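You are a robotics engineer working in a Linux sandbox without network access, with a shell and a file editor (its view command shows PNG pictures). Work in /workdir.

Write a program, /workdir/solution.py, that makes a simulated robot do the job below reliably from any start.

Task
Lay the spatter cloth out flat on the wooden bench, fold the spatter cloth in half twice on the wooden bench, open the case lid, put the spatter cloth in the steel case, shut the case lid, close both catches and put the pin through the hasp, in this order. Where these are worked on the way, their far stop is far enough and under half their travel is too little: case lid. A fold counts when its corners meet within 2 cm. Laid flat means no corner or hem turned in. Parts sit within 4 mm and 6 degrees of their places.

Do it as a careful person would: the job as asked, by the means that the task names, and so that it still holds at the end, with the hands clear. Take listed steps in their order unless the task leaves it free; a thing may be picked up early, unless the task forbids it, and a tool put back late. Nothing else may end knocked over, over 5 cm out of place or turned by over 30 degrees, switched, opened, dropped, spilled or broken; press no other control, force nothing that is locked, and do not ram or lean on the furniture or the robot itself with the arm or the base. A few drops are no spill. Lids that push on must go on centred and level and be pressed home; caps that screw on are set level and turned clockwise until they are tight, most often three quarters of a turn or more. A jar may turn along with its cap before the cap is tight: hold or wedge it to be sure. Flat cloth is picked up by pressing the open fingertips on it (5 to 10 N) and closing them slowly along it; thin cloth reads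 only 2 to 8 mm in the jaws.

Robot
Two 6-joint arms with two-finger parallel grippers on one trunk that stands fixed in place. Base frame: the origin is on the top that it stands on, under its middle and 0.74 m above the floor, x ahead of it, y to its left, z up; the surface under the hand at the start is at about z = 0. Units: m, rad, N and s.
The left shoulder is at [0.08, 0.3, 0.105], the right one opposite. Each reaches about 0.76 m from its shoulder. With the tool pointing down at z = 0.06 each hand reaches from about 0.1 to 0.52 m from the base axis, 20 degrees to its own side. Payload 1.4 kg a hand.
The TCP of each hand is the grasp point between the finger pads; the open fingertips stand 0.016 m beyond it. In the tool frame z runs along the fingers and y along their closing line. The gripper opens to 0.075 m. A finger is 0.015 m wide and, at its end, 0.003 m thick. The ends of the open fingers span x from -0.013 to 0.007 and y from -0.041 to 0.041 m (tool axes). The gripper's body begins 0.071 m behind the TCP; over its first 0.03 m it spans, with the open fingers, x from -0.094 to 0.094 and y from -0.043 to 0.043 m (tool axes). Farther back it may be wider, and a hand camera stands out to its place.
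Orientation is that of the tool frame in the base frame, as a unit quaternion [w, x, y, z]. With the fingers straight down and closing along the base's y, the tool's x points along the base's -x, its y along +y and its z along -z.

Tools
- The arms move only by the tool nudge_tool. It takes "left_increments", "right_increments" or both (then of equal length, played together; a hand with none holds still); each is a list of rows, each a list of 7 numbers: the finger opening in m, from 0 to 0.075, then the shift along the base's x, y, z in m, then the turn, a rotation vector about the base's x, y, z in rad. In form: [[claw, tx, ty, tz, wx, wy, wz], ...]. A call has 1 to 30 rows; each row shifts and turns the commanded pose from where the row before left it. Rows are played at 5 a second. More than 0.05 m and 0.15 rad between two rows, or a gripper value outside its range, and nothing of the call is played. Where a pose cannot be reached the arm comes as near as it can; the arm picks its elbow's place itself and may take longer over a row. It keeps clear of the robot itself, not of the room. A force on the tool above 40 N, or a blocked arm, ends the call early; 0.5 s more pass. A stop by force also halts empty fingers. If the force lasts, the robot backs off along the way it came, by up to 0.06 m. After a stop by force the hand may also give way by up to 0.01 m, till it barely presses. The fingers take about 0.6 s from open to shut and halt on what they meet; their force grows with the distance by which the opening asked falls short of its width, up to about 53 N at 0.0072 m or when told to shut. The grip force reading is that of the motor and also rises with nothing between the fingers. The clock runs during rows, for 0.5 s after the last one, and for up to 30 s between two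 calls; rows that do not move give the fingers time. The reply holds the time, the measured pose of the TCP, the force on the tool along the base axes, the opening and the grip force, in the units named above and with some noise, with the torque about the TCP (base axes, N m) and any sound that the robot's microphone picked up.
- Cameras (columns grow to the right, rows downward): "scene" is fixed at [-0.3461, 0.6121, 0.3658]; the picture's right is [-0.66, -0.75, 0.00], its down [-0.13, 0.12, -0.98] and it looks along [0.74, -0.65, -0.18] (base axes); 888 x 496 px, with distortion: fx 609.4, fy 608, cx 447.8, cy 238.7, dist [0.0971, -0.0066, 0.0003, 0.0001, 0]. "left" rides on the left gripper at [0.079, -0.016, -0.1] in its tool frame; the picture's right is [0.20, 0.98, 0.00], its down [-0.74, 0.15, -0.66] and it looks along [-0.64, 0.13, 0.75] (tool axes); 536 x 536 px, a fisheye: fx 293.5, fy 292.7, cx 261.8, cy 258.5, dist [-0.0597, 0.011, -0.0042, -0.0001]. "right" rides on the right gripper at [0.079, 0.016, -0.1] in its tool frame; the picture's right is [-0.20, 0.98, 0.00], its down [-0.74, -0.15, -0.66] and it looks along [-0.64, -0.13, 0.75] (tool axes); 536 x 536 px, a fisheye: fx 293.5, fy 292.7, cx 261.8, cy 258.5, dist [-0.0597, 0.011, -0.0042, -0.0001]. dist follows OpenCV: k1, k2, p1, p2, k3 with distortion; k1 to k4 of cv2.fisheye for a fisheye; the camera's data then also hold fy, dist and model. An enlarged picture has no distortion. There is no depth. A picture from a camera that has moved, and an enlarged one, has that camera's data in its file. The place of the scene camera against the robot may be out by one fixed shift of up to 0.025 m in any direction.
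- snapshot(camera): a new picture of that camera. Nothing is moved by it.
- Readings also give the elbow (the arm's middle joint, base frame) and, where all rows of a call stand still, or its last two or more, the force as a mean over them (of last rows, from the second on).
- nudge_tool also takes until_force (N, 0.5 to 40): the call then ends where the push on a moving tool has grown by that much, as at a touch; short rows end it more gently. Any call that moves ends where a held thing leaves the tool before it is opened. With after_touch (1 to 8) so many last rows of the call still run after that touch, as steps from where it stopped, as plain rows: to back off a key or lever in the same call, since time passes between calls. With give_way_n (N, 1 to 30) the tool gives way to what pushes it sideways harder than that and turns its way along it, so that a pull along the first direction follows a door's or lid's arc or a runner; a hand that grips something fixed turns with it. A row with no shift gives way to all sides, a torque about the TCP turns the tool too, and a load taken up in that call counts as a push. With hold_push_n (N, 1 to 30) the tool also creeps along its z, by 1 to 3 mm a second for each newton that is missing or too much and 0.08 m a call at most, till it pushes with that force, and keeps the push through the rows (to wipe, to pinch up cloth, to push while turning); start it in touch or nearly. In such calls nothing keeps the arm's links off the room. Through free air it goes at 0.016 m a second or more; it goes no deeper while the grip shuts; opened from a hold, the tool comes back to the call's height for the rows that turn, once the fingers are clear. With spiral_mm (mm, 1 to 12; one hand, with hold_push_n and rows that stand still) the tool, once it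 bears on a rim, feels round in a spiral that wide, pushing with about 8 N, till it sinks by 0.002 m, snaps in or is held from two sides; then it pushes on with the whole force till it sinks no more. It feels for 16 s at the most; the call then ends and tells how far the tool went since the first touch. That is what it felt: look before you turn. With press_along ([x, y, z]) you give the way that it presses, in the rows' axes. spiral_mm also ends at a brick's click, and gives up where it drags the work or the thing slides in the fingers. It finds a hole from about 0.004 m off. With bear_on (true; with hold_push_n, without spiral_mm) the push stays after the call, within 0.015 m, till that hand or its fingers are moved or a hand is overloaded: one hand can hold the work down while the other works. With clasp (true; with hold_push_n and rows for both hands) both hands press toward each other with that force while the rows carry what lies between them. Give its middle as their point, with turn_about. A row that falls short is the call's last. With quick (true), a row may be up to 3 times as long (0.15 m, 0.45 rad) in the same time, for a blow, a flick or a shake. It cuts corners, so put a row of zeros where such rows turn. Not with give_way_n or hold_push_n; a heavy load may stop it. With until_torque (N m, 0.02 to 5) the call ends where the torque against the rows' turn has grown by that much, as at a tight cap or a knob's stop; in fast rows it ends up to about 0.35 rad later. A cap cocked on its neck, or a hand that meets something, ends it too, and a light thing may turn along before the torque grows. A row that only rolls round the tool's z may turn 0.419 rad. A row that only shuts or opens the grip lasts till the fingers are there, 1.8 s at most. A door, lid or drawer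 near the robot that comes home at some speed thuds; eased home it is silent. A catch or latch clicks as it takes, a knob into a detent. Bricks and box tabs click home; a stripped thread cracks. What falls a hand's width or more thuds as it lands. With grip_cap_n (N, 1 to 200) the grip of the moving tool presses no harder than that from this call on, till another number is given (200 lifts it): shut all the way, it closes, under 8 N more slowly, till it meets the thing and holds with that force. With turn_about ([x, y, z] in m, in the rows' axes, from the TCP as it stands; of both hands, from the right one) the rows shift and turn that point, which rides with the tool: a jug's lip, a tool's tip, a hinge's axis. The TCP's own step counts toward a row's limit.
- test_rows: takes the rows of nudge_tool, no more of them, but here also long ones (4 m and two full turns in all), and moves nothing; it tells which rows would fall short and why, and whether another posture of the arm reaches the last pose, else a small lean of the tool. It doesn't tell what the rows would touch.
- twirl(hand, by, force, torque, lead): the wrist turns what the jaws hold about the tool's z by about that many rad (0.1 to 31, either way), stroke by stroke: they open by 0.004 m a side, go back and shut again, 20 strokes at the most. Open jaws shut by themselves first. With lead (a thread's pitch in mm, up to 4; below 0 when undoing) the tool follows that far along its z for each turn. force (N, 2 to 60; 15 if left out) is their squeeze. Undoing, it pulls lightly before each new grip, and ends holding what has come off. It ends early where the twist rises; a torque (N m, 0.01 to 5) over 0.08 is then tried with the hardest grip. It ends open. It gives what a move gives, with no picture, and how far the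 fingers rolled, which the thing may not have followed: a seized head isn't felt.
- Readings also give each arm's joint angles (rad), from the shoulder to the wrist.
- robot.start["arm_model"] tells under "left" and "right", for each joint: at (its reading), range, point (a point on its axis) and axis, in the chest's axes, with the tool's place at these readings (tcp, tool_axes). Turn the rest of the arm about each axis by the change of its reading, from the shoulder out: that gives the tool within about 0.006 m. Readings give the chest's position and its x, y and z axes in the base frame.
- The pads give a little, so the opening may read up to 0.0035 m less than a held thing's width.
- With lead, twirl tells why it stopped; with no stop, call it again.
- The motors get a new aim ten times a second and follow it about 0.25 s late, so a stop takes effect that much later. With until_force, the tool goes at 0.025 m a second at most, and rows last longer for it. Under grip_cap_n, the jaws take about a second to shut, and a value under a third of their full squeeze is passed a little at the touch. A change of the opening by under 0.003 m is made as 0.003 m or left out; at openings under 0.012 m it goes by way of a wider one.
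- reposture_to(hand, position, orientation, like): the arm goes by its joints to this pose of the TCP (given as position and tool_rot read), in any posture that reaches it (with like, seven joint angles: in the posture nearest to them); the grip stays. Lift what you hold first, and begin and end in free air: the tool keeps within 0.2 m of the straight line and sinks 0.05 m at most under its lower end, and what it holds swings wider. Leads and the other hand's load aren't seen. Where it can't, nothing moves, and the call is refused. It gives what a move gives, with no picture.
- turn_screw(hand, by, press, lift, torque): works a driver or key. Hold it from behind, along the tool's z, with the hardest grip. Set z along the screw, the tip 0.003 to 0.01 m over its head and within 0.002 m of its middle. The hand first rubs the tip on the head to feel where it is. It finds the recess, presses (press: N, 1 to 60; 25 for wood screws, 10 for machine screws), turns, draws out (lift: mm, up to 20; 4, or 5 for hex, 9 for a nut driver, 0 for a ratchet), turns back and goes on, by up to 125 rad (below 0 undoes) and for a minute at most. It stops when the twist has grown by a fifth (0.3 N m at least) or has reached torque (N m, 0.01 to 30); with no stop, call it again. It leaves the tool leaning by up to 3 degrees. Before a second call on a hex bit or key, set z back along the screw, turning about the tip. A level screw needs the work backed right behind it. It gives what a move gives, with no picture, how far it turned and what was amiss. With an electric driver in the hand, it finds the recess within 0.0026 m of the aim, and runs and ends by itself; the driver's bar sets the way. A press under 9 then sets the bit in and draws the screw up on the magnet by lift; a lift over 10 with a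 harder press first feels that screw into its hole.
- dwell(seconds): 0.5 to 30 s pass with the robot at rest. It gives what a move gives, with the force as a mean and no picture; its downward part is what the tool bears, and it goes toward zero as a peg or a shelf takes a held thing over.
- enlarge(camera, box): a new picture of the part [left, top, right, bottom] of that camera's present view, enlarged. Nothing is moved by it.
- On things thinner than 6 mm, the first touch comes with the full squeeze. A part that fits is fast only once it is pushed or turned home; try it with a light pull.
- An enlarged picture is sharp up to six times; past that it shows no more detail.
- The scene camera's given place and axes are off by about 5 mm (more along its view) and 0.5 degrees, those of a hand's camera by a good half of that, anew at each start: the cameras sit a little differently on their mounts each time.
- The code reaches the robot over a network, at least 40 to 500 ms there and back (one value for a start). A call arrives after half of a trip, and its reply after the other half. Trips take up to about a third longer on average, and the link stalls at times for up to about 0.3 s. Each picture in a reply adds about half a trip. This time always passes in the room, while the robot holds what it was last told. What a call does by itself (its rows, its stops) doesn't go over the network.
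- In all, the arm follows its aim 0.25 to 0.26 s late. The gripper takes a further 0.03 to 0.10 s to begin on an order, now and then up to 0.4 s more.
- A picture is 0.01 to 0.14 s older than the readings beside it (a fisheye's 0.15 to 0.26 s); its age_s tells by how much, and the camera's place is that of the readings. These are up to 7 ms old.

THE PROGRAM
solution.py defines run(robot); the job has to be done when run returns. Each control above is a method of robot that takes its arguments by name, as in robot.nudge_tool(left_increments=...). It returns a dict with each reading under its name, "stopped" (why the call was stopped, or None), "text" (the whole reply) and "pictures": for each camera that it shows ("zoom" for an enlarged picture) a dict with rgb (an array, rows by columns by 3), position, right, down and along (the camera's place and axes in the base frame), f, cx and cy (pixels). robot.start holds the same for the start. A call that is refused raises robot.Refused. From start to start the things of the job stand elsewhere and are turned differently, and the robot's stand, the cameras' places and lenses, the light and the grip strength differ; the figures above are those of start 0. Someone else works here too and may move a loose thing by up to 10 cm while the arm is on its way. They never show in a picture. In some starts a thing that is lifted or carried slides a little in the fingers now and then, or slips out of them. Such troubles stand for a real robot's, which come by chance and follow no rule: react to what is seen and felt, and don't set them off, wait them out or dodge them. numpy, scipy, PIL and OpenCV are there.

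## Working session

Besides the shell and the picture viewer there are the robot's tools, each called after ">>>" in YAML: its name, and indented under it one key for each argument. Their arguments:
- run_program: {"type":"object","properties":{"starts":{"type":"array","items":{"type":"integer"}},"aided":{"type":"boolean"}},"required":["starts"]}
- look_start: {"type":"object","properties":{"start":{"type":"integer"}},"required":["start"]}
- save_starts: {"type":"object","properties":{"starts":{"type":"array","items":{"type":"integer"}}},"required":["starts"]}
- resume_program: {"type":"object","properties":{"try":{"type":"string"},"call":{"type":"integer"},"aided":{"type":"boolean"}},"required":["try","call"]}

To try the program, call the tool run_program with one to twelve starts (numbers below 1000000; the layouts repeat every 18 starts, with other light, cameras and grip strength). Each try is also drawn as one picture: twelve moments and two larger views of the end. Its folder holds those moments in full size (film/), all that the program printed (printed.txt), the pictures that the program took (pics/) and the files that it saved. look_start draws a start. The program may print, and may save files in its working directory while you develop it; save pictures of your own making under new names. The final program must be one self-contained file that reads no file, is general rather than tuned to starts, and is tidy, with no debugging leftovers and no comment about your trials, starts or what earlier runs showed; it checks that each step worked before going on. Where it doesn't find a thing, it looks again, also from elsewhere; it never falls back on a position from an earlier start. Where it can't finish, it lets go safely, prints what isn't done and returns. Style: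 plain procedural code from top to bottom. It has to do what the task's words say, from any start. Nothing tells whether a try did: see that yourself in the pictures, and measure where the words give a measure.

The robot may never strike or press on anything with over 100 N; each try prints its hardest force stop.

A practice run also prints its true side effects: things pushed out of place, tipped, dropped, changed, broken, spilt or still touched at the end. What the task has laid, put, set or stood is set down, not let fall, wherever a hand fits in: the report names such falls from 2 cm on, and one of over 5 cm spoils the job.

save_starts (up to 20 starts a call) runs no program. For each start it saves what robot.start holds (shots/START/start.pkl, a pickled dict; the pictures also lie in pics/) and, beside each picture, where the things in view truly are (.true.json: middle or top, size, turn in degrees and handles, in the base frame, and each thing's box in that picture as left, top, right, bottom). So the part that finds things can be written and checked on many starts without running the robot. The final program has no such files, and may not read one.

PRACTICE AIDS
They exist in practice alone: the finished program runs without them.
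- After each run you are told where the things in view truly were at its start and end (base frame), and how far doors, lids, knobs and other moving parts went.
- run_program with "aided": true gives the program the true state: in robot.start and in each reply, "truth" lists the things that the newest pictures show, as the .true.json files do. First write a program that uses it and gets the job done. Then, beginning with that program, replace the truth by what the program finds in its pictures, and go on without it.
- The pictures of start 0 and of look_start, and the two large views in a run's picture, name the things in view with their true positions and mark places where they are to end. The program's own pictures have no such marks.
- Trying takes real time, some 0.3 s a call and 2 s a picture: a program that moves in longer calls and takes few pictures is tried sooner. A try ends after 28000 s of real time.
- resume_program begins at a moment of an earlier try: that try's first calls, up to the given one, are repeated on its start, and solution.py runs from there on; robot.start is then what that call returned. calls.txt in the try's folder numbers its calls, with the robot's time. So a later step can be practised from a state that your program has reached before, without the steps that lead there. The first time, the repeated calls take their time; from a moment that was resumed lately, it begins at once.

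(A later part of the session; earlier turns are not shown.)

```bash
cd /workdir; cat src/a_geom.py src/c_move.py
```

```text
"""Lay the spatter cloth flat, fold it twice, shut it in the steel case, close the catches and pin the hasp."""
from types import SimpleNamespace

import cv2
import numpy as np
from scipy.ndimage import label, map_coordinates
from scipy.optimize import least_squares
from scipy.spatial.transform import Rotation

# ---------------------------------------------------------------- the arms

SIDE = {"left": 1.0, "right": -1.0}
OTHER = {"left": "right", "right": "left"}
JOINT_LOW = np.array([-2.5, -1.536, 0.4, -1.536, -1.536, -2.059])
JOINT_HIGH = np.array([2.5, 2.059, 3.054, 1.536, 1.536, 2.059])
DOWN = np.diag([-1.0, 1.0, -1.0])
UP = np.array([0.0, 0.0, 1.0])
TIP = np.array([0.003, 0.0, 0.016])  # between the fingertips, in tool axes
OPEN = 0.075

S = SimpleNamespace()  # what the program knows of the robot and the bench


class Failed(Exception):
    """A step could not be done."""


def unit(v):
    v = np.asarray(v, float)
    return v / (np.linalg.norm(v, axis=-1, keepdims=True) + 1e-12)


def size(v):
    return np.linalg.norm(v, axis=-1)


def turn(axis, angle):
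    """Rotation matrices about the x, y or z axis (0, 1, 2)."""
    angle = np.asarray(angle, float)
    i, j = (axis + 1) % 3, (axis + 2) % 3
    R = np.zeros(angle.shape + (3, 3))
    R[..., axis, axis] = 1
    R[..., i, i] = R[..., j, j] = np.cos(angle)
    R[..., j, i] = np.sin(angle)
    R[..., i, j] = -np.sin(angle)
    return R


def spin(vector):
    return Rotation.from_rotvec(vector).as_matrix()


def arm_base(hand):
    return np.array([0.06, 0.3 * SIDE[hand], 0.105])


def links(hand, q):
    """Origin and axes of the upper arm, the forearm, the wrist and the tool at joint angles q."""
    q = np.moveaxis(np.asarray(q, float), -1, 0)
    post = turn(2, q[0])
    upper = post @ turn(1, q[1])
    fore = upper @ turn(1, q[2])
    wrist = fore @ turn(1, q[3])
    tool = wrist @ turn(0, q[4]) @ turn(2, q[5])
    shoulder = arm_base(hand) + post @ [0.02, 0, 0]
    elbow = shoulder + upper @ [0, 0, 0.264]
    swivel = elbow + fore @ [-0.06, 0, 0.245] + wrist @ [0, 0, 0.074]
    return (shoulder, upper), (elbow, fore), (swivel, wrist), (swivel + tool @ [0.044, 0, 0.1663], tool)


def forward(hand, q):
    return links(hand, q)[3]


def inverse(hand, p, R):
    """Joint angles for TCP poses; NaN where the arm is too short."""
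    w = p - R @ [0.044, 0, 0.1663] - arm_base(hand)
    post = np.arctan2(w[..., 1], w[..., 0])
    M = turn(2, -post) @ R
    pitch = (np.arctan2(M[..., 0, 2], M[..., 2, 2]) + 1) % (2 * np.pi) - 1
    out = size(w[..., :2]) - 0.02 - 0.074 * np.sin(pitch)
    up = w[..., 2] - 0.074 * np.cos(pitch)
    a, b = 0.264, np.hypot(0.06, 0.245)
    cosine = (out ** 2 + up ** 2 - a ** 2 - b ** 2) / (2 * a * b)
    bend = np.arccos(np.where(abs(cosine) > 1, np.nan, cosine))
    lift = np.arctan2(out, up) - np.arctan2(b * np.sin(bend), a + b * np.cos(bend))
    elbow = bend + np.arctan2(0.06, 0.245)
    swing = -np.arcsin(np.clip(M[..., 1, 2], -1, 1))
    return np.stack([post, lift, elbow, pitch - lift - elbow, swing, np.arctan2(M[..., 1, 0], M[..., 1, 1])], -1)


def joint_room(q):
    """How far the tightest joint is from its limit, or the wrist from over the base; negative out of reach."""
    pitch = np.cumsum(q[..., 1:4], -1)
    out = 0.02 + np.sin(pitch) @ [0.264, 0.245, 0.074] - 0.06 * np.cos(pitch[..., 1])
    return np.nan_to_num(np.minimum(np.minimum(q - JOINT_LOW, JOINT_HIGH - q).min(-1), 4 * (out - 0.05)), nan=-1.0)


def read_joints(reply, hand):
    j, s = reply[hand + "_joint angles"], -SIDE[hand]
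    return np.array([s * j[0], j[1], j[3], j[4], s * (j[5] - np.pi / 2), s * j[6]])


def true_tool(hand, q, errors):
    """The true TCP pose at readings q. errors: joint offsets, base shift, camera shift and turn, base tilt."""
    p, R = forward(hand, q + errors[:6])
    tilt = spin([*errors[15:], 0])
    return (p - arm_base(hand)) @ tilt.T + arm_base(hand) + errors[6:9], tilt @ R


def readings_for(hand, p, R):
    """The joint readings at which the TCP truly has this pose."""
    errors = S.errors[hand]
    tilt = spin([*errors[15:], 0])
    return inverse(hand, (p - arm_base(hand) - errors[6:9]) @ tilt + arm_base(hand), tilt.T @ R) - errors[:6]


def true_camera(hand, q, errors):
    p, R = true_tool(hand, q, errors)
    s = SIDE[hand]
    along, right = unit([-0.643, 0.133 * s, 0.754]), unit([0.203 * s, 0.979, 0])
    down = unit(np.cross(along, right))
    mount = np.column_stack([np.cross(down, along), down, along])
    return p + R @ ([0.079, -0.0163 * s, -0.1002] + errors[9:12]), R @ spin(errors[12:15]) @ mount


# ---------------------------------------------------------------- the cameras

def to_pixels(view, X):
    """Pixels of points given in the camera's own axes."""
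    r = np.hypot(X[..., 0], X[..., 1]) + 1e-12
    if view.get("model") == "fisheye":
        t = np.minimum(np.arctan2(r, X[..., 2]), 1.5)
        scale = t * np.polyval([*view["dist"][3::-1], 1], t * t) / r
    else:
        scale = 1 / np.maximum(X[..., 2], 1e-6)
    return X[..., :2] * scale[..., None] * [view["f"], view.get("fy", view["f"])] + [view["cx"], view["cy"]]


def to_rays(view, pixels):
    """Directions of pixels in the camera's own axes."""
    xy = (np.asarray(pixels, float) - [view["cx"], view["cy"]]) / [view["f"], view.get("fy", view["f"])]
    t = r = size(xy)[..., None]
    if view.get("model") == "fisheye":
        for _ in range(8):
            t = np.minimum(r / np.polyval([*view["dist"][3::-1], 1], t * t), 1.5)
    else:
        t = np.arctan(r)
    return np.concatenate([unit(xy) * np.sin(t), np.cos(t)], -1)


def project(view, points):
    return to_pixels(view, (np.asarray(points, float) - view["eye"]) @ view["axes"])


def rays(view, pixels):
    return to_rays(view, pixels) @ view["axes"].T


def on_plane(view, pixels, z):
    d = rays(view, pixels)
    return view["eye"] + d * ((z - view["eye"][2]) / np.minimum(d[..., 2:], -1e-6))


def sample(view, image, points):
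    """The values of an image of this view at a grid of points in the room."""
    uv = project(view, points).astype(np.float32)
    return cv2.remap(image.astype(np.float32), uv[..., 0], uv[..., 1], cv2.INTER_LINEAR)


# ---------------------------------------------------------------- keeping clear

def in_room(x, y, z=0.0):
    """A point given in the case's frame: x along the hinge, y from the catches to the hinge."""
    return np.stack(np.broadcast_arrays(x, y, z), -1) @ turn(2, S.case[2]).T + [S.case[0], S.case[1], 0]


def in_case(points):
    return (np.asarray(points, float) - [S.case[0], S.case[1], 0]) @ turn(2, S.case[2])


def body(hand, q, grip):
    """Centres and radii of spheres that cover the arm. The fingers come first and the upper arm last."""
    half = grip / 2
    finger = ((0.002, 0.002, 0.012, 0.004), (-0.002, 0.003, 0, 0.008), (-0.008, 0.004, -0.015, 0.012),
              (-0.012, 0.007, -0.035, 0.016), (-0.006, 0.012, -0.058, 0.015), (-0.04, 0.008, -0.052, 0.02),
              (-0.08, 0.012, -0.06, 0.014))
    gripper = [[x, side * (half + y), z, r] for x, y, z, r in finger for side in (1, -1)]
    gripper += [[x, y, -0.083, 0.017] for x in (-0.078, -0.044, -0.012) for y in (-0.03, 0.03)]
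    gripper += [[-0.07, 0, -0.105, 0.03], [-0.044, 0, -0.115, 0.034], [-0.044, 0, -0.15, 0.034],
                [0.03, -0.008 * SIDE[hand], -0.11, 0.01], [0.085, -0.016 * SIDE[hand], -0.104, 0.02]]
    parts = ([[0, 0, z, 0.038] for z in (0, 0.07, 0.14, 0.2)],
             [[0, 0, 0, 0.05]] + [[-0.06, 0, z, 0.035] for z in (0.05, 0.11, 0.17)],
             [[-0.07, 0, 0, 0.044], [-0.03, 0, -0.04, 0.035], [0, 0, -0.074, 0.045]], gripper)
    centres = [origin[..., None, :] + np.array(part)[:, :3] @ np.swapaxes(R, -1, -2)
               for (origin, R), part in zip(links(hand, q + S.errors[hand][:6]), parts)]
    radii = np.concatenate([np.array(part)[:, 3] for part in parts[::-1]])
    return np.concatenate(centres[::-1], -2) + S.errors[hand][6:9], radii


def box_distance(points, low, high):
    gap = np.maximum(np.array(low) - points, points - np.array(high))
    return size(np.maximum(gap, 0)) + np.minimum(gap.max(-1), 0)


def clearance(hand, q, grip=OPEN, floor=0.0, case=True, other=True):
    """The arm's least distance from the room. The bench counts as `floor` high, and not for the fingers at 0."""
    centres, radii = body(hand, q, grip)
    own = size(centres[..., :-4, None, :] - centres[..., None, -4:-1, :]).min(-1) - radii[-1] - 0.008
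    own[..., -4:] = 1
    centres, radii = centres[..., :-4, :], radii[:-4]
    local = in_case(centres)
    bench = centres[..., 2] - floor
    if floor == 0:
        bench[..., :8] = 1
    gaps = [own, bench, 0.866 * (S.far - local[..., 0]) + 0.5 * local[..., 2],
            box_distance(local, [-1, -2, -1], [-0.025, S.side, 0.045]), box_distance(local, [-1, 0.2, -1], [1, 2, 0.075]),
            size(centres[..., :2]) - np.where(centres[..., 2] < 0.12, 0.055, 0.03),
            size(centres - arm_base(hand) + [0, 0, 0.05]) - 0.06]
    if case:
        gaps += [box_distance(local, [-0.112, -0.115, -1], [0.112, 0.12, 0.056]),
                 box_distance(local, [-0.14, -0.087, -1], [0, -0.063, 0.056]),
                 box_distance(local, [-0.088, -0.172, -1], [0.088, -0.1, 0.042]),
                 box_distance(local, [-0.088, -0.14, -1], [0.088, -0.1, 0.06]),
                 box_distance(local, [-0.052, -0.072, -1], [0.052, -0.058, 0.088])]
        if S.lid_open:
            gaps.append(box_distance(local, [-0.112, 0.11, -1], [0.112, 0.19, 0.29]))
    if other is not False:
        theirs, their_radii = body(OTHER[hand], joints(OTHER[hand]) if other is True else other, S.grip[OTHER[hand]])
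        squares = (centres ** 2).sum(-1)[..., None] - 2 * centres @ theirs.T + (theirs ** 2).sum(-1)
        gaps.append((np.sqrt(abs(squares)) - their_radii).min(-1) - 0.025)
    return np.nan_to_num((np.min(gaps, 0) - radii).min(-1), nan=-1.0)


# ---------------------------------------------------------------- moving

def joints(hand):
    return read_joints(S.reply, hand)


def tip_pose(hand):
    p, R = true_tool(hand, joints(hand), S.errors[hand])
    return p + R @ TIP, R


def joints_at(hand, tip, R):
    return readings_for(hand, tip - R @ TIP, R)


def width(hand):
    return S.reply[hand + "_grip_width"]


def angle_between(A, B):
    return np.arccos(np.clip(((A * B).sum((-1, -2)) - 1) / 2, -1, 1))


def hand_axes(yaw, lean=0.0):
    """Fingers down and closing across the heading `yaw`, their tips leaning forward along it."""
    return turn(2, yaw) @ turn(1, -np.asarray(lean)) @ DOWN


def play(rows, **options):
    """Send rows to the hands. Returns why they were stopped, if they were."""
    for first in range(0, max(map(len, rows.values())), 30):
        part = {hand: np.array(r[first:first + 30], float) for hand, r in rows.items()}
        S.reply = S.robot.nudge_tool(**{hand + "_increments": r.tolist() for hand, r in part.items()}, **options)
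        S.grip.update({hand: r[-1, 0] for hand, r in part.items()})
        if S.reply["stopped"]:
            return S.reply["stopped"]
    return None


def follow(paths, step=0.035, grip=None, **options):
    """Run the hands together along finely spaced paths of joint readings, at most `step` a row."""
    poses = {hand: forward(hand, path) for hand, path in paths.items()}
    if any(np.isnan(p).any() for p, _ in poses.values()):
        raise Failed("a place is out of reach")
    effort = np.max([np.maximum(size(np.diff(p, axis=0)) / step, angle_between(R[1:], R[:-1]) / 0.135)
                     for p, R in poses.values()], 0)
    effort = np.r_[0, np.cumsum(effort + 1e-6)]
    marks = np.linspace(0, effort[-1], int(effort[-1]) + 2)
    rows = {}
    for hand, path in paths.items():
        p, R = forward(hand, np.stack([np.interp(marks, effort, joint) for joint in np.transpose(path)], -1))
        turns = Rotation.from_matrix(R[1:] @ R[:-1].transpose(0, 2, 1)).as_rotvec()
        rows[hand] = np.c_[np.full(len(turns), S.grip[hand] if grip is None else grip), np.diff(p, axis=0), turns]
    return play(rows, **options)


def through(waypoints, pieces=12):
    """A finely spaced path through joint waypoints."""
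    return np.concatenate([np.linspace(a, b, pieces, axis=-2) for a, b in zip(waypoints, waypoints[1:])], -2)


def line(hand, tip, R=None):
    """The joint path on which the fingertips go straight to a place."""
    start, R0 = tip_pose(hand)
    share = np.linspace(0, 1, 25)[:, None]
    turning = np.zeros(3) if R is None else Rotation.from_matrix(R @ R0.T).as_rotvec()
    return joints_at(hand, start + share * (tip - start), spin(share * turning) @ R0)


def go(hand, tip, R=None, **options):
    return follow({hand: line(hand, tip, R)}, **options)


def shift(hands, by, step=0.03, **options):
    """Move the hands by a vector without turning them."""
    count = int(size(np.array(by, float)) / step) + 1
    return play({hand: [[S.grip[hand], *np.divide(by, count), 0, 0, 0]] * count for hand in hands}, **options)


def settle(aims, within=0.0012):
    """Take out what the soft joints leave between the fingertips and their aims."""
    for _ in range(4):
        misses = {hand: aim - tip_pose(hand)[0] for hand, aim in aims.items()}
        rows = {hand: [[S.grip[hand], *miss * min(1, 0.03 / size(miss)), 0, 0, 0]]
                for hand, miss in misses.items() if size(miss) > within}
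        if not rows or play(rows):
            return


def fingers(hands, openings, **options):
    return play({hand: [[opening, 0, 0, 0, 0, 0, 0] for opening in openings] for hand in hands}, **options)


def travel(hand, goal, grip=None, floor=None):
    """Take the arm through free air to the joint readings `goal`, round what is in the way."""
    start, floor = joints(hand), S.pile if floor is None else floor
    spread = np.linspace(0, 0.7, 240)[:, None] * [1, 1, 1, 1, 0.5, 0.3]
    vias = np.clip((start + goal) / 2 + spread * S.random.normal(size=spread.shape), JOINT_LOW + 0.06, JOINT_HIGH - 0.06)
    paths = through([start + 0 * vias, vias, goal + 0 * vias], 9)
    tight = np.maximum(0.03 - clearance(hand, paths, floor=floor), 0) + 0.3 * np.maximum(0.05 - joint_room(paths), 0)
    via = vias[np.argmin(size(vias - start) + size(vias - goal) + 1000 * (tight ** 2).sum(1) + 10 * tight.sum(1))]
    if follow({hand: through([start, via, goal], 20)}, step=0.045, grip=grip):
        raise Failed(f"the {hand} arm met something on its way")


def park(hand):
    """Fold the arm back over its own base."""
    travel(hand, np.array([0.1 * SIDE[hand], -0.5, 1.95, 1.2, 0, 0]), grip=OPEN)


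# ---------------------------------------------------------------- looking

def arms_in_sight(hand, q):
    """The spheres that can hide something from this hand's camera: its own arm above the wrist, and the other arm."""
    (own, own_radii), (theirs, their_radii) = body(hand, q, OPEN), body(OTHER[hand], joints(OTHER[hand]), OPEN)
    fixed = np.r_[theirs, [arm_base(h) - 0.05 * UP for h in SIDE]]
    fixed = np.broadcast_to(fixed, own.shape[:-2] + fixed.shape)
    return np.concatenate([own[..., -8:, :], fixed], -2), np.r_[own_radii[-8:], their_radii, 0.05, 0.05] + 0.008


def look(hand, box=None):
    """A picture from a hand's camera, with the camera's true place."""
    if box is None:
        view = S.robot.snapshot(camera=hand)["pictures"][hand]
    else:
        view = S.robot.enlarge(camera=hand, box=[int(b) for b in box])["pictures"]["zoom"]
    view = dict(view, hand=hand, q=joints(hand), grip=width(hand), arms=arms_in_sight(hand, joints(hand)))
    view["eye"], view["axes"] = true_camera(hand, view["q"], S.errors[hand])
    keep_view(view)  # dev
    return view


def viewpoints(hand, target, near, far, count=6000, slants=(0, 1)):
    """Reachable joint readings from which the camera sees the target above the fingers."""
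    slant, bearing, roll, distance = S.random.uniform([slants[0], 0, 0, near], [slants[1], 7, 7, far], (count, 4)).T
    camera = turn(2, bearing) @ turn(1, np.pi - slant) @ turn(2, roll)
    eye = target - camera[..., 2] * distance[:, None]
    eye0, axes0 = true_camera(hand, joints(hand), S.errors[hand])
    p0, R0 = true_tool(hand, joints(hand), S.errors[hand])
    R = camera @ turn(0, -0.48) @ axes0.T @ R0
    q = readings_for(hand, eye + R @ (R0.T @ (p0 - eye0)), R)
    good = joint_room(q) > 0.1
    good[good] = clearance(hand, q[good], floor=S.pile) > 0.025
    return q[good]


def behind_arms(eye, directions, centres, radii):
    centres = centres - eye[..., None, :]
    grazing = np.sqrt(np.maximum((centres ** 2).sum(-1) - radii ** 2, 0))
    return (directions @ np.swapaxes(centres, -1, -2) > grazing[..., None, :]).any(-1)


def shows(hand, q, spots):
    """Which spots the camera has in clear sight at joint readings q, and the way from it to each."""
    eye, axes = true_camera(hand, q, S.errors[hand])
    lens = S.robot.start["pictures"][hand]
    ways = spots - eye[..., None, :]
    u, v = np.moveaxis(to_pixels(lens, ways @ axes) - [lens["cx"], lens["cy"]], -1, 0)
    clear = (np.hypot(u, v) < 245) & (v < 0.6 * np.maximum(0, abs(u) - 100) - 55)
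    return clear & ~behind_arms(eye, unit(ways), *arms_in_sight(hand, q)), ways


def look_over(hand, spots, views=(), distance=0.35, from_side=False):
    """Take the picture that adds most to what the views so far show of these spots."""
    spots = np.reshape(spots, (-1, 3))
    q = viewpoints(hand, spots.mean(0), 0.6 * distance, 1.5 * distance, 8000, (1.2, 1.7) if from_side else (0, 1))
    if len(q) == 0:
        raise Failed("there is no view of a place")
    clear, ways = shows(hand, q, spots)
    worth = clear * abs(from_side - unit(ways)[..., 2] ** 2) * np.minimum(distance / size(ways), 1)
    for view in views:
        seen, old_ways = shows(view["hand"], view["q"], spots)
        worth *= np.where(seen, 0.4 * np.minimum(size(unit(ways) - unit(old_ways)) / 0.45, 1), 1)
    travel(hand, q[np.argmax(worth.sum(1) / (1 + 0.04 * size(q - joints(hand))))], grip=OPEN)
    return look(hand)


def square(middle, side, count=5):
    """A level grid of spots about a point."""
    steps = np.linspace(-side / 2, side / 2, count)
    return middle + np.array([[x, y, 0] for x in steps for y in steps])


def rough_case(view):
    """The place (x, y, yaw) of the shut case, if this view shows most of it."""
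    mask = case_mask(view)
    if mask is None:
        return None
    points = on_plane(view, outline(mask), CASE_TOP)[:, :2]
    middle, sides, angle = cv2.minAreaRect(points.astype(np.float32) * 1000)
    if min(sides) < 150 or max(sides) > 330:
        return None
    yaws = np.radians(angle) + np.arange(4) * np.pi / 2
    lid = np.stack(np.meshgrid(np.linspace(-0.05, 0.05, 20), np.linspace(-0.09, -0.04, 20), [0.075]), -1)[:, :, 0]
    dark = view["rgb"][..., 1] < 0.6 * np.median(view["rgb"][mask][:, 1])
    handle = [sample(view, dark, lid @ turn(2, yaw).T + np.r_[middle, 0] / 1000).mean() + np.cos(yaw) for yaw in yaws]
    return np.r_[np.array(middle) / 1000, (yaws[np.argmax(handle)] + np.pi) % (2 * np.pi) - np.pi]


def find_case():
    """Find the case, and from views all round it what the readings of each arm are out by."""
    rest = {hand: joints(hand) for hand in SIDE}
    for hand in SIDE:
        shift([hand], [-0.08, 0, 0.02])
        park(hand)
    for hand, y in (("left", 0.1), ("right", -0.1), ("left", 0.3), ("right", -0.3)):
        case = rough_case(look_over(hand, square([0.35, y, 0], 0.3)))
        if case is not None:
            break
        park(hand)
    else:
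        raise Failed("the case was not found")
    S.case, views = case, []
    for _ in range(2):
        for hand in ("left", "right"):
            park(OTHER[hand])
            q = viewpoints(hand, in_room(0, 0, CASE_TOP), 0.2, 0.45, 12000)
            chosen = [q[0]]
            while len(chosen) < 10:
                chosen.append(q[np.argmax(size((q[:, None] - chosen) * [2, 1.5, 1.5, 1.5, 1, 0.7]).min(1))])
            while chosen:
                travel(hand, chosen.pop(np.argmin(size(chosen - joints(hand)))))
                views.append(look(hand))
        S.case, S.errors, left_over = fit_errors(views, S.case, rest)
        note("case", S.case, "left over", np.percentile(left_over, [50, 80, 100]) * 293, len(left_over))  # dev
        if np.percentile(left_over, 80) < 0.008:
            return
    raise Failed("the views of the case do not agree")


def begin(robot):
    S.robot, S.reply = robot, robot.start
    S.grip = {hand: OPEN for hand in SIDE}
    S.errors = {hand: 0 * ERROR_SPREAD for hand in SIDE}
    S.random = np.random.default_rng(0)
    S.case, S.lid_open = np.array([0.36, 0.1, 0.0]), False
    S.far, S.side, S.pile, S.held = 0.12, -0.505, 0.09, {}
```

```bash
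cd /workdir; cat src/d_hold.py src/e_see.py src/f_flat.py
```

```text
# ---------------------------------------------------------------- taking and carrying

HOVER = 0.06


def heading(v):
    return np.arctan2(v[..., 1], v[..., 0])


def level(angle):
    """The level unit vector with this heading."""
    return np.stack([np.cos(angle), np.sin(angle), 0 * angle], -1)


def wrap(angle, period=2 * np.pi):
    return (angle + period / 2) % period - period / 2


def strain(hand, q, grip, want=0.015, **room):
    """A cost that is nil where the arm has room in its joints and round it, and passes 1 where it has too little."""
    return (np.maximum(0.16 - joint_room(q), 0) / 0.09) ** 4 + (
        np.maximum(want - clearance(hand, q, grip, **room), 0) / (want - 0.004)) ** 4


def stance(hand, point, closing, grip, later=None, **room):
    """The best tool axes with both fingertips level at a point, closing along the heading `closing`, and their cost.

    later: a place and a turn about the vertical for which the wrist has to have room too."""
    yaw, lean = (a.ravel() for a in np.meshgrid(closing + np.radians(np.arange(0, 360, 5)), np.arange(-0.7, 0.8, 0.05)))
    R = hand_axes(yaw, lean)
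    cost = lean ** 2 + 8 * wrap(yaw + np.pi / 2 - closing, np.pi) ** 2
    R, yaw, cost = R[cost < 4], yaw[cost < 4], cost[cost < 4]
    for rise in (0, HOVER):
        q = joints_at(hand, point + rise * UP, R)
        cost = cost + strain(hand, q, grip, **room) + 0.015 * np.nan_to_num((q[:, 4:] ** 2).sum(1))
    if later is not None:
        roll = wrap(yaw - heading(point - arm_base(hand))) + later[1] - wrap(
            heading(later[0] - arm_base(hand)) - heading(point - arm_base(hand)))
        cost = cost + 2 * np.maximum(abs(roll) - 1.9, 0) ** 2
    return R[np.argmin(cost)], cost.min()


def hover(hand, point, R, opening):
    travel(hand, joints_at(hand, point + HOVER * UP, R), grip=opening)


def bear_down(points, push):
    """From above them, set the fingertips on these points and press."""
    follow({hand: line(hand, point + 0.012 * UP) for hand, point in points.items()}, 0.02)
    settle({hand: point + 0.009 * UP for hand, point in points.items()}, 0.002)
    shift(points, -0.012 * UP)
    play({hand: [[S.grip[hand], 0, 0, 0, 0, 0, 0]] * 3 for hand in points}, hold_push_n=push, press_along=[0, 0, -1])


def pinch(points, push=7):
    """From above it, press the open fingertips on the cloth and close them along it. True if cloth is then held."""
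    bear_down(points, push)
    for hand in points: look(hand)  # dev
    for _ in range(3):
        steps = [*np.arange(max(map(width, points)) - 0.004, 0.002, -0.004), 0, 0]
        if not fingers(points, steps, hold_push_n=push, press_along=[0, 0, -1]):
            break
    S.held.update({hand: heading(tip_pose(hand)[1][:, 1]) - np.pi / 2 for hand in points})
    ease(points, 0.015)
    for hand in points: look(hand); note("pinched", hand, width(hand))  # dev
    return all(map(holds, points))


def holds(hand):
    return width(hand) > 0.00025


def ease(hands, height=0.012):
    """Take the push off the bench."""
    aims = {hand: tip_pose(hand)[0] * [1, 1, 0] + height * UP for hand in hands}
    shift(hands, (0.012 + height) * UP)
    settle(aims, 0.006)


def plan_carry(hand, route, lean):
    """Joint readings that take the fingertips along a route, the jaws kept square to the cloth as the arm allows."""
    start, R = tip_pose(hand)
    points = through([start, *route], 6)
    turning = Rotation.from_matrix(spin(np.cross(-UP, lean)) @ hand_axes(S.held[hand]) @ R.T).as_rotvec()
    wishes = spin(np.linspace(0, 1, len(points))[:, None] * turning) @ R
    path = [joints(hand)]
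    for point, wish in zip(points[1:], wishes[1:]):
        hem = np.cross(wish[:, 1], UP)
        for spread in (0.4, 0.12, 0.03):
            tries = spin(np.linspace(0, spread, 120)[:, None] * S.random.normal(size=(120, 3))) @ R
            q = joints_at(hand, point, tries)
            cost = 0.6 * angle_between(tries, wish) ** 2 + 2 * (tries[..., 1] @ hem) ** 2 + 0.2 * size(q - path[-1]) ** 2
            best = np.argmin(np.nan_to_num(cost + strain(hand, q, 0, 0.02, other=False), nan=1e9))
            R = tries[best]
        path.append(q[best])


def carry(routes, lean=(0, 0, 0), step=0.02, **options):
    """Take the hands along their routes, turning them to the headings in S.held and tipping them toward `lean`."""
    paths = {hand: plan_carry(hand, route, lean) for hand, route in routes.items()}
    for hand, path in paths.items():  # dev
        note("carry", hand, "room", joint_room(path).min(), "clear", clearance(hand, path, 0, other=False).min(), "jump", abs(np.diff(path, axis=0)).max(), "z", forward(hand, path[-1])[1][:, 2].round(2), "y", forward(hand, path[-1])[1][:, 1].round(2))  # dev
    return follow({hand: through(path, 4) for hand, path in paths.items()}, step, **options)


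def between_hands():
    return tip_pose("right")[0] - tip_pose("left")[0]


def abreast(x, y, z, span):
    """Places for the two hands side by side about a point of the case's frame."""
    return {hand: in_room(x, y + SIDE[hand] * span / 2, z) for hand in SIDE}


def carry_both(stations, **options):
    return carry({hand: [station[hand] for station in stations] for hand in SIDE}, **options)


def stretch(most, step):
    """Move the hands apart till the cloth between them is taut. Returns how far apart they then are."""
    way = unit(between_hands())
    while size(between_hands()) < most:
        stopped = play({hand: [[0, *(-step / 2 * SIDE[hand] * way), 0, 0, 0], [0] * 7, [0] * 7] for hand in SIDE})
        pull = np.subtract(S.reply["left_force"], S.reply["right_force"]) @ way / 2
        note("span", size(between_hands()), "pull", pull)  # dev
        if stopped or pull > 3:
            break
    return size(between_hands())


def let_go(hands, opening=0.04, outward=0.0):
    """Open the fingers where they are and lift them clear."""
    fingers(hands, [0.012, opening / 2, opening, opening])
    carry({hand: [tip_pose(hand)[0] + 0.07 * UP + in_room(outward, 0) - in_room(0, 0)] for hand in hands})


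# ---------------------------------------------------------------- seeing the cloth

CLOTH = 0.30  # its side
CELL = 0.001
MAP_X, MAP_Y = np.arange(-0.40, 0.25, CELL), np.arange(-0.70, 0.0, CELL)  # in the case's frame


def tints(view):
    """How much redder than green, and how much greener than blue, each pixel is; and the same for the wood."""
    rgb = np.log(cv2.GaussianBlur(view["rgb"].astype(np.float32), (0, 0), 0.8) + 3)
    red, yellow = rgb[..., 0] - rgb[..., 1], rgb[..., 1] - rgb[..., 2]
    wood = (red > 0.08) & (red < 0.33) & (yellow > 0.2) & (yellow < 0.55)
    usual = (np.median(red[wood]), np.median(yellow[wood])) if wood.sum() > 3000 else (0.2, 0.35)
    return red - usual[0], yellow - usual[1]


def orangeness(view):
    """About 1 on the cloth and 0 on the wood."""
    red, yellow = tints(view)
    return np.where(red > yellow + 0.4, 0, (red - 0.4 * yellow) / 0.21)


def unhidden(view):
    """The pixels that are inside the lens's circle and not behind the fingers or an arm."""
    mask = np.zeros(view["rgb"].shape[:2], np.uint8)
    cv2.circle(mask, (int(view["cx"]), int(view["cy"])), 272, 1, -1)
    mask[:3] = mask[:, :3] = mask[:, -3:] = mask[355:] = 0
    p, R = true_tool(view["hand"], view["q"], S.errors[view["hand"]])
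    finger = np.array([[0.009, -0.002, 0.019], [0.009, 0.006, 0.019], [0.009, 0.03, -0.054], [0.009, 0.03, -0.07],
                       [-0.05, -0.002, -0.06], [-0.013, -0.002, 0.016]]) + [0, view["grip"] / 2, 0]
    for side in (1, -1):
        cv2.fillPoly(mask, [project(view, p + (finger * [1, side, 1]) @ R.T).round().astype(np.int32)], 0)
    small = rays(view, np.mgrid[0:mask.shape[0]:4, 0:mask.shape[1]:4][::-1].transpose(1, 2, 0) + 1.5)
    hidden = behind_arms(view["eye"], small.reshape(-1, 3), *view["arms"]).reshape(small.shape[:2])
    return mask * ~cv2.resize(hidden.astype(np.uint8), mask.shape[::-1], interpolation=cv2.INTER_NEAREST).astype(bool)


def map_points(z=0.001):
    return in_room(MAP_X[:, None], MAP_Y, z)


def from_map(pixels, z=0.001):
    return in_room(MAP_X[0] + CELL * pixels[..., 1], MAP_Y[0] + CELL * pixels[..., 0], z)


def cloth_map(views, z=0.001):
    """The bench cells that the cloth covers in every view that shows them."""
    points = map_points(z)
    seen = [sample(view, unhidden(view), points) > 0.99 for view in views]
    orange = np.min([np.where(s, sample(view, orangeness(view), points), 9) for view, s in zip(views, seen)], 0)
    seen = np.any(seen, 0)
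    mask = cv2.morphologyEx((seen & (orange > 0.5)).astype(np.uint8), cv2.MORPH_CLOSE, np.ones((5, 5)))
    parts = blobs(mask, 3000)
    return cv2.drawContours(0 * mask, [outline(parts[0])], -1, 1, -1) if parts else None


def corners_of(mask):
    """The sharp, square corners of an outline, each with its two straight edges and how far these run."""
    line = from_map(outline(mask).astype(float))
    run = np.r_[0, np.cumsum(size(np.diff(line[::5], axis=0)))]
    line = np.stack([np.interp(np.arange(0, run[-1], CELL), np.interp(np.arange(len(line)) / 5, np.arange(len(run)), run), c)
                     for c in line.T], -1)
    ahead, behind = unit(np.roll(line, -18, 0) - line), unit(np.roll(line, 18, 0) - line)
    sharp = np.where(np.cross(ahead, behind)[:, 2] > 0, (ahead * behind).sum(1), -1)
    found = []
    for k in np.nonzero((sharp > -0.55) & (sharp >= np.max([np.roll(sharp, s) for s in range(-14, 15)], 0)))[0]:
        edges = []
        for way in (1, -1):
            side = line[(k + way * np.arange(4, 330)) % len(line)]
            for count in (22, 30, 45, 70, 100, 130, 160, 190, 210, 230, 250, 270, 290):
                middle = side[:count].mean(0)
                along = np.linalg.svd(side[:count] - middle, full_matrices=False)[2][0]
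                bow = size(np.cross(side[:count] - middle, along)).max()
                if count > 22 and bow > 0.0015 + 0.015 * count * CELL:
                    break
                if count <= 45:
                    edge = dict(middle=middle, along=along * np.sign(along @ (middle - line[k])), bow=bow)
                edge["run"] = (count + 4) * CELL
            edges.append(edge)
        a, b = edges
        skew = np.arcsin(np.clip(a["along"] @ b["along"], -1, 1))
        if abs(skew) < 0.6:
            gone = np.linalg.lstsq(np.c_[a["along"], -b["along"]], b["middle"] - a["middle"], rcond=None)[0][0]
            point = a["middle"] + gone * a["along"]
            doubt = abs(skew) / 0.2 + size(line - point).min() / 0.004 + (a["bow"] + b["bow"]) / 0.004
            found.append(dict(point=point, edges=edges, inward=unit(a["along"] + b["along"]), doubt=doubt))
    return found


def edges_of(mask):
    """An outline as a ring of straight edges, each with the cloth on its left."""
    points = list(from_map(cv2.approxPolyDP(outline(mask), 3, True)[:, 0].astype(float)))
    while len(points) > 3:
        back, ahead = points - np.roll(points, 1, 0), np.roll(points, -1, 0) - points
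        bow = size(np.cross(back, unit(back + ahead))) / (0.004 + 0.03 * size(back + ahead))
        if bow.min() > 1:
            break
        points.pop(np.argmin(bow))
    if np.cross(points, np.roll(points, -1, 0))[:, 2].sum() < 0:
        points.reverse()
    return [SimpleNamespace(start=a, end=b, along=unit(b - a), inward=np.cross(UP, unit(b - a)), length=size(b - a))
            for a, b in zip(points, np.roll(points, -1, 0))]


def on_rim(mask, point):
    rim = from_map(outline(mask).astype(float))
    return rim[np.argmin(size(rim - point))]


def covered(mask, points):
    """Whether the cloth's outline takes in each of a grid of points."""
    cells = ((in_case(points)[..., :2] - [MAP_X[0], MAP_Y[0]]) / CELL).astype(np.float32)
    return cv2.remap(mask, cells[..., 1], cells[..., 0], cv2.INTER_NEAREST) > 0


def rim_shift(view, mask, point, inward):
    """How far the rim at a point lies from where an earlier outline had it; None if it no longer looks alike."""
    steps = np.arange(-0.04, 0.0405, 0.002)
    patch = point + steps[:, None, None] * inward + steps[:, None] * np.cross(UP, inward)
    seen, orange = sample(view, unhidden(view), patch) > 0.99, sample(view, orangeness(view), patch) > 0.5
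    shifts = [a * inward + b * np.cross(UP, inward) for a in np.arange(-0.012, 0.013, 0.001) for b in steps[14:27]]
    unlike = [((covered(mask, patch - shift) != orange) & seen).sum() / (seen.sum() + 100) + size(shift) for shift in shifts]
    note("again", shifts[np.argmin(unlike)], min(unlike), seen.mean())  # dev
    return shifts[np.argmin(unlike)] if min(unlike) < 0.15 else None


def roughness(view, points):
    """How strongly the cloth's shading breaks at a grid of points 1 mm apart: hems and creases stand out."""
    shade = np.log(sample(view, view["rgb"].sum(-1, dtype=np.float32), points) + 10)
    return abs(cv2.GaussianBlur(shade, (0, 0), 1.2) - cv2.GaussianBlur(shade, (0, 0), 3))


def corners_in(view):
    """The corners that one view shows clear of anything that hides the cloth, with how rough each is."""
    mask, found = cloth_map([view]), []
    for corner in [] if mask is None else corners_of(mask):
        a, b = (edge["along"] for edge in corner["edges"])
        steps = np.arange(-0.006, 0.06, CELL)
        patch = corner["point"] + steps[:, None, None] * a + steps[:, None] * b
        seen = sample(view, unhidden(view), patch) > 0.99
        if seen[:25, :25].all():
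            inner = roughness(view, patch[10:, 10:])[3:-10, 3:-10][seen[13:-10, 13:-10]]
            found.append(dict(corner, rough=np.percentile(inner, 97)))
    return found


def sure_corners(views):
    """The corners on which views from different sides agree, and which so lie on the bench; the surest first."""
    sightings = sorted((c for view in views for c in corners_in(view)), key=lambda c: c["doubt"])
    sure = []
    while sightings:
        first = sightings[0]
        alike = [size(c["point"] - first["point"]) < 0.01 and c["inward"] @ first["inward"] > 0.9 for c in sightings]
        group = [c for c, same in zip(sightings, alike) if same]
        sightings = [c for c, same in zip(sightings, alike) if not same]
        if len(group) > 1:
            points, rough = np.array([c["point"] for c in group]), min(c["rough"] for c in group)
            doubt = np.mean([c["doubt"] for c in group]) + size(points.std(0)) / 0.003 + min(rough / 0.06, 1.5)
            sure.append(dict(first, point=points.mean(0), rough=rough, doubt=doubt))
    return sorted(sure, key=lambda c: c["doubt"])


def survey(middle):
    """Views of the cloth, sought first about `middle`, that show all its rim twice; and its outline."""
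    views, spots = [], square(middle, 0.36)
    for _ in range(5):
        views.append(look_over("right", spots, views))
        mask = cloth_map(views)
        if mask is None:
            spots = square(middle, 0.5, 7)
            continue
        rim = outline(cv2.dilate(mask, np.ones((15, 15))))
        spots = from_map(rim[::len(rim) // 36])
        if (np.sum([shows("right", view["q"], spots)[0] for view in views], 0) >= 2).all():
            break
    if mask is None:
        raise Failed("the cloth was not found")
    return views, mask


def lowest_tip(views, under):
    """The middle of the lowest few centimetres of the cloth that hangs under a point, or None."""
    across = np.arange(-0.16, 0.161, 0.004)
    cells = np.stack(np.meshgrid(under[0] + across, under[1] + across, np.arange(0.1, under[2] - 0.1, 0.004)), -1)
    cells = cells.reshape(len(across) ** 2, -1, 3)
    seen = np.array([sample(view, unhidden(view), cells) > 0.99 for view in views])
    orange = np.array([sample(view, cv2.dilate(orangeness(view), np.ones((3, 3))), cells) > 0.5 for view in views])
    solid = ((seen.sum(0) > 1) & (orange | ~seen).all(0)).reshape(len(across), len(across), -1)
    parts, count = label(solid, np.ones((3, 3, 3)))
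    if count == 0:
        return None
    cloth = cells.reshape(-1, 3)[parts.ravel() == 1 + np.argmax(np.bincount(parts.ravel())[1:])]
    lowest = cloth[np.argmin(cloth[:, 2])]
    tip = cloth[(cloth[:, 2] < lowest[2] + 0.022) & (size(cloth - lowest) < 0.035)]
    return np.r_[tip[:, :2].mean(0), lowest[2] + 0.018]


# ---------------------------------------------------------------- laying the cloth flat

LANE = -0.342  # the middle line of the free bench, in the case's frame


def out_from_robot(x):
    """The case frame's x for a place so far ahead of the robot."""
    return x - S.case[0]


def far_edge():
    return min(S.far - 0.015, out_from_robot(0.48))


def plan_stroke(hand, start, end, shun=(0, 0, 0), other=False):
    """How the shut fingertips best slide from start to end, the hand leaning away from the direction `shun`.

    Returns the cost, the joint readings above the start, and those along the way."""
    share = np.array([0, 0, 0.33, 0.67, 1, 1])
    points = start + share[:, None] * (end - start) + np.array([HOVER, 0, 0, 0, 0, HOVER])[:, None] * UP
    best = np.zeros(5)
    for spread in (1, 0.4, 0.15):
        tries = best + np.linspace(0, spread, 150)[:, None] ** 0.5 * S.random.normal(size=(150, 5)) * [0.5, 0.3, 0.35, 0.2, 1.2]
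        lean, swing = (tries[:, [k]] + tries[:, [k + 1]] * (share - 0.5) for k in (0, 2))
        R = hand_axes(heading(points - arm_base(hand)), lean) @ turn(0, swing) @ turn(2, tries[:, 4:])
        q = joints_at(hand, points, R)
        cost = 2 + 2 * R[..., 2, 2] - 0.7 * R[..., 2] @ shun + 0.25 * (R[..., 0] @ unit(end - start)) ** 2
        cost = cost.mean(1) + strain(hand, q, 0, other=other).max(1) + 0.01 * tries[:, 4] ** 2
        best, path = tries[np.argmin(cost)], q[np.argmin(cost)]
    return SimpleNamespace(hand=hand, cost=cost.min(), above=path[0], path=path[1:-1], start=start, end=end)


def set_on(stroke, push, from_outside=0.0):
    """Press the shut fingertips on the start of a stroke, coming in low from `from_outside` ahead of it."""
    hand, ahead = stroke.hand, from_outside * unit(stroke.end - stroke.start)
    R = true_tool(hand, stroke.above, S.errors[hand])[1]
    travel(hand, joints_at(hand, stroke.start + ahead + HOVER * UP, R), grip=0)
    if from_outside:
        go(hand, stroke.start + ahead + 0.014 * UP)
        settle({hand: stroke.start + ahead + 0.012 * UP}, 0.003)
    bear_down({hand: stroke.start}, push)


def slide(strokes, push):
    return follow({s.hand: through(s.path, 6) for s in strokes}, 0.012, hold_push_n=push, press_along=[0, 0, -1])


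def lift_off(hands):
    ease(hands, 0.03)
    shift(hands, 0.04 * UP)


def plan_wipe(pin, start, end):
    """One hand's press on the point `pin` and the other's stroke, whichever way round is easier."""
    plans = []
    for hand in SIDE:
        hold = plan_stroke(hand, pin, pin, 1.6 * unit(end - pin))
        wipe = plan_stroke(OTHER[hand], start, end, other=hold.path[0]) if hold.cost < 4 else hold
        plans.append((hold.cost + wipe.cost, hold, wipe))
    return min(plans, key=lambda plan: plan[0])
```

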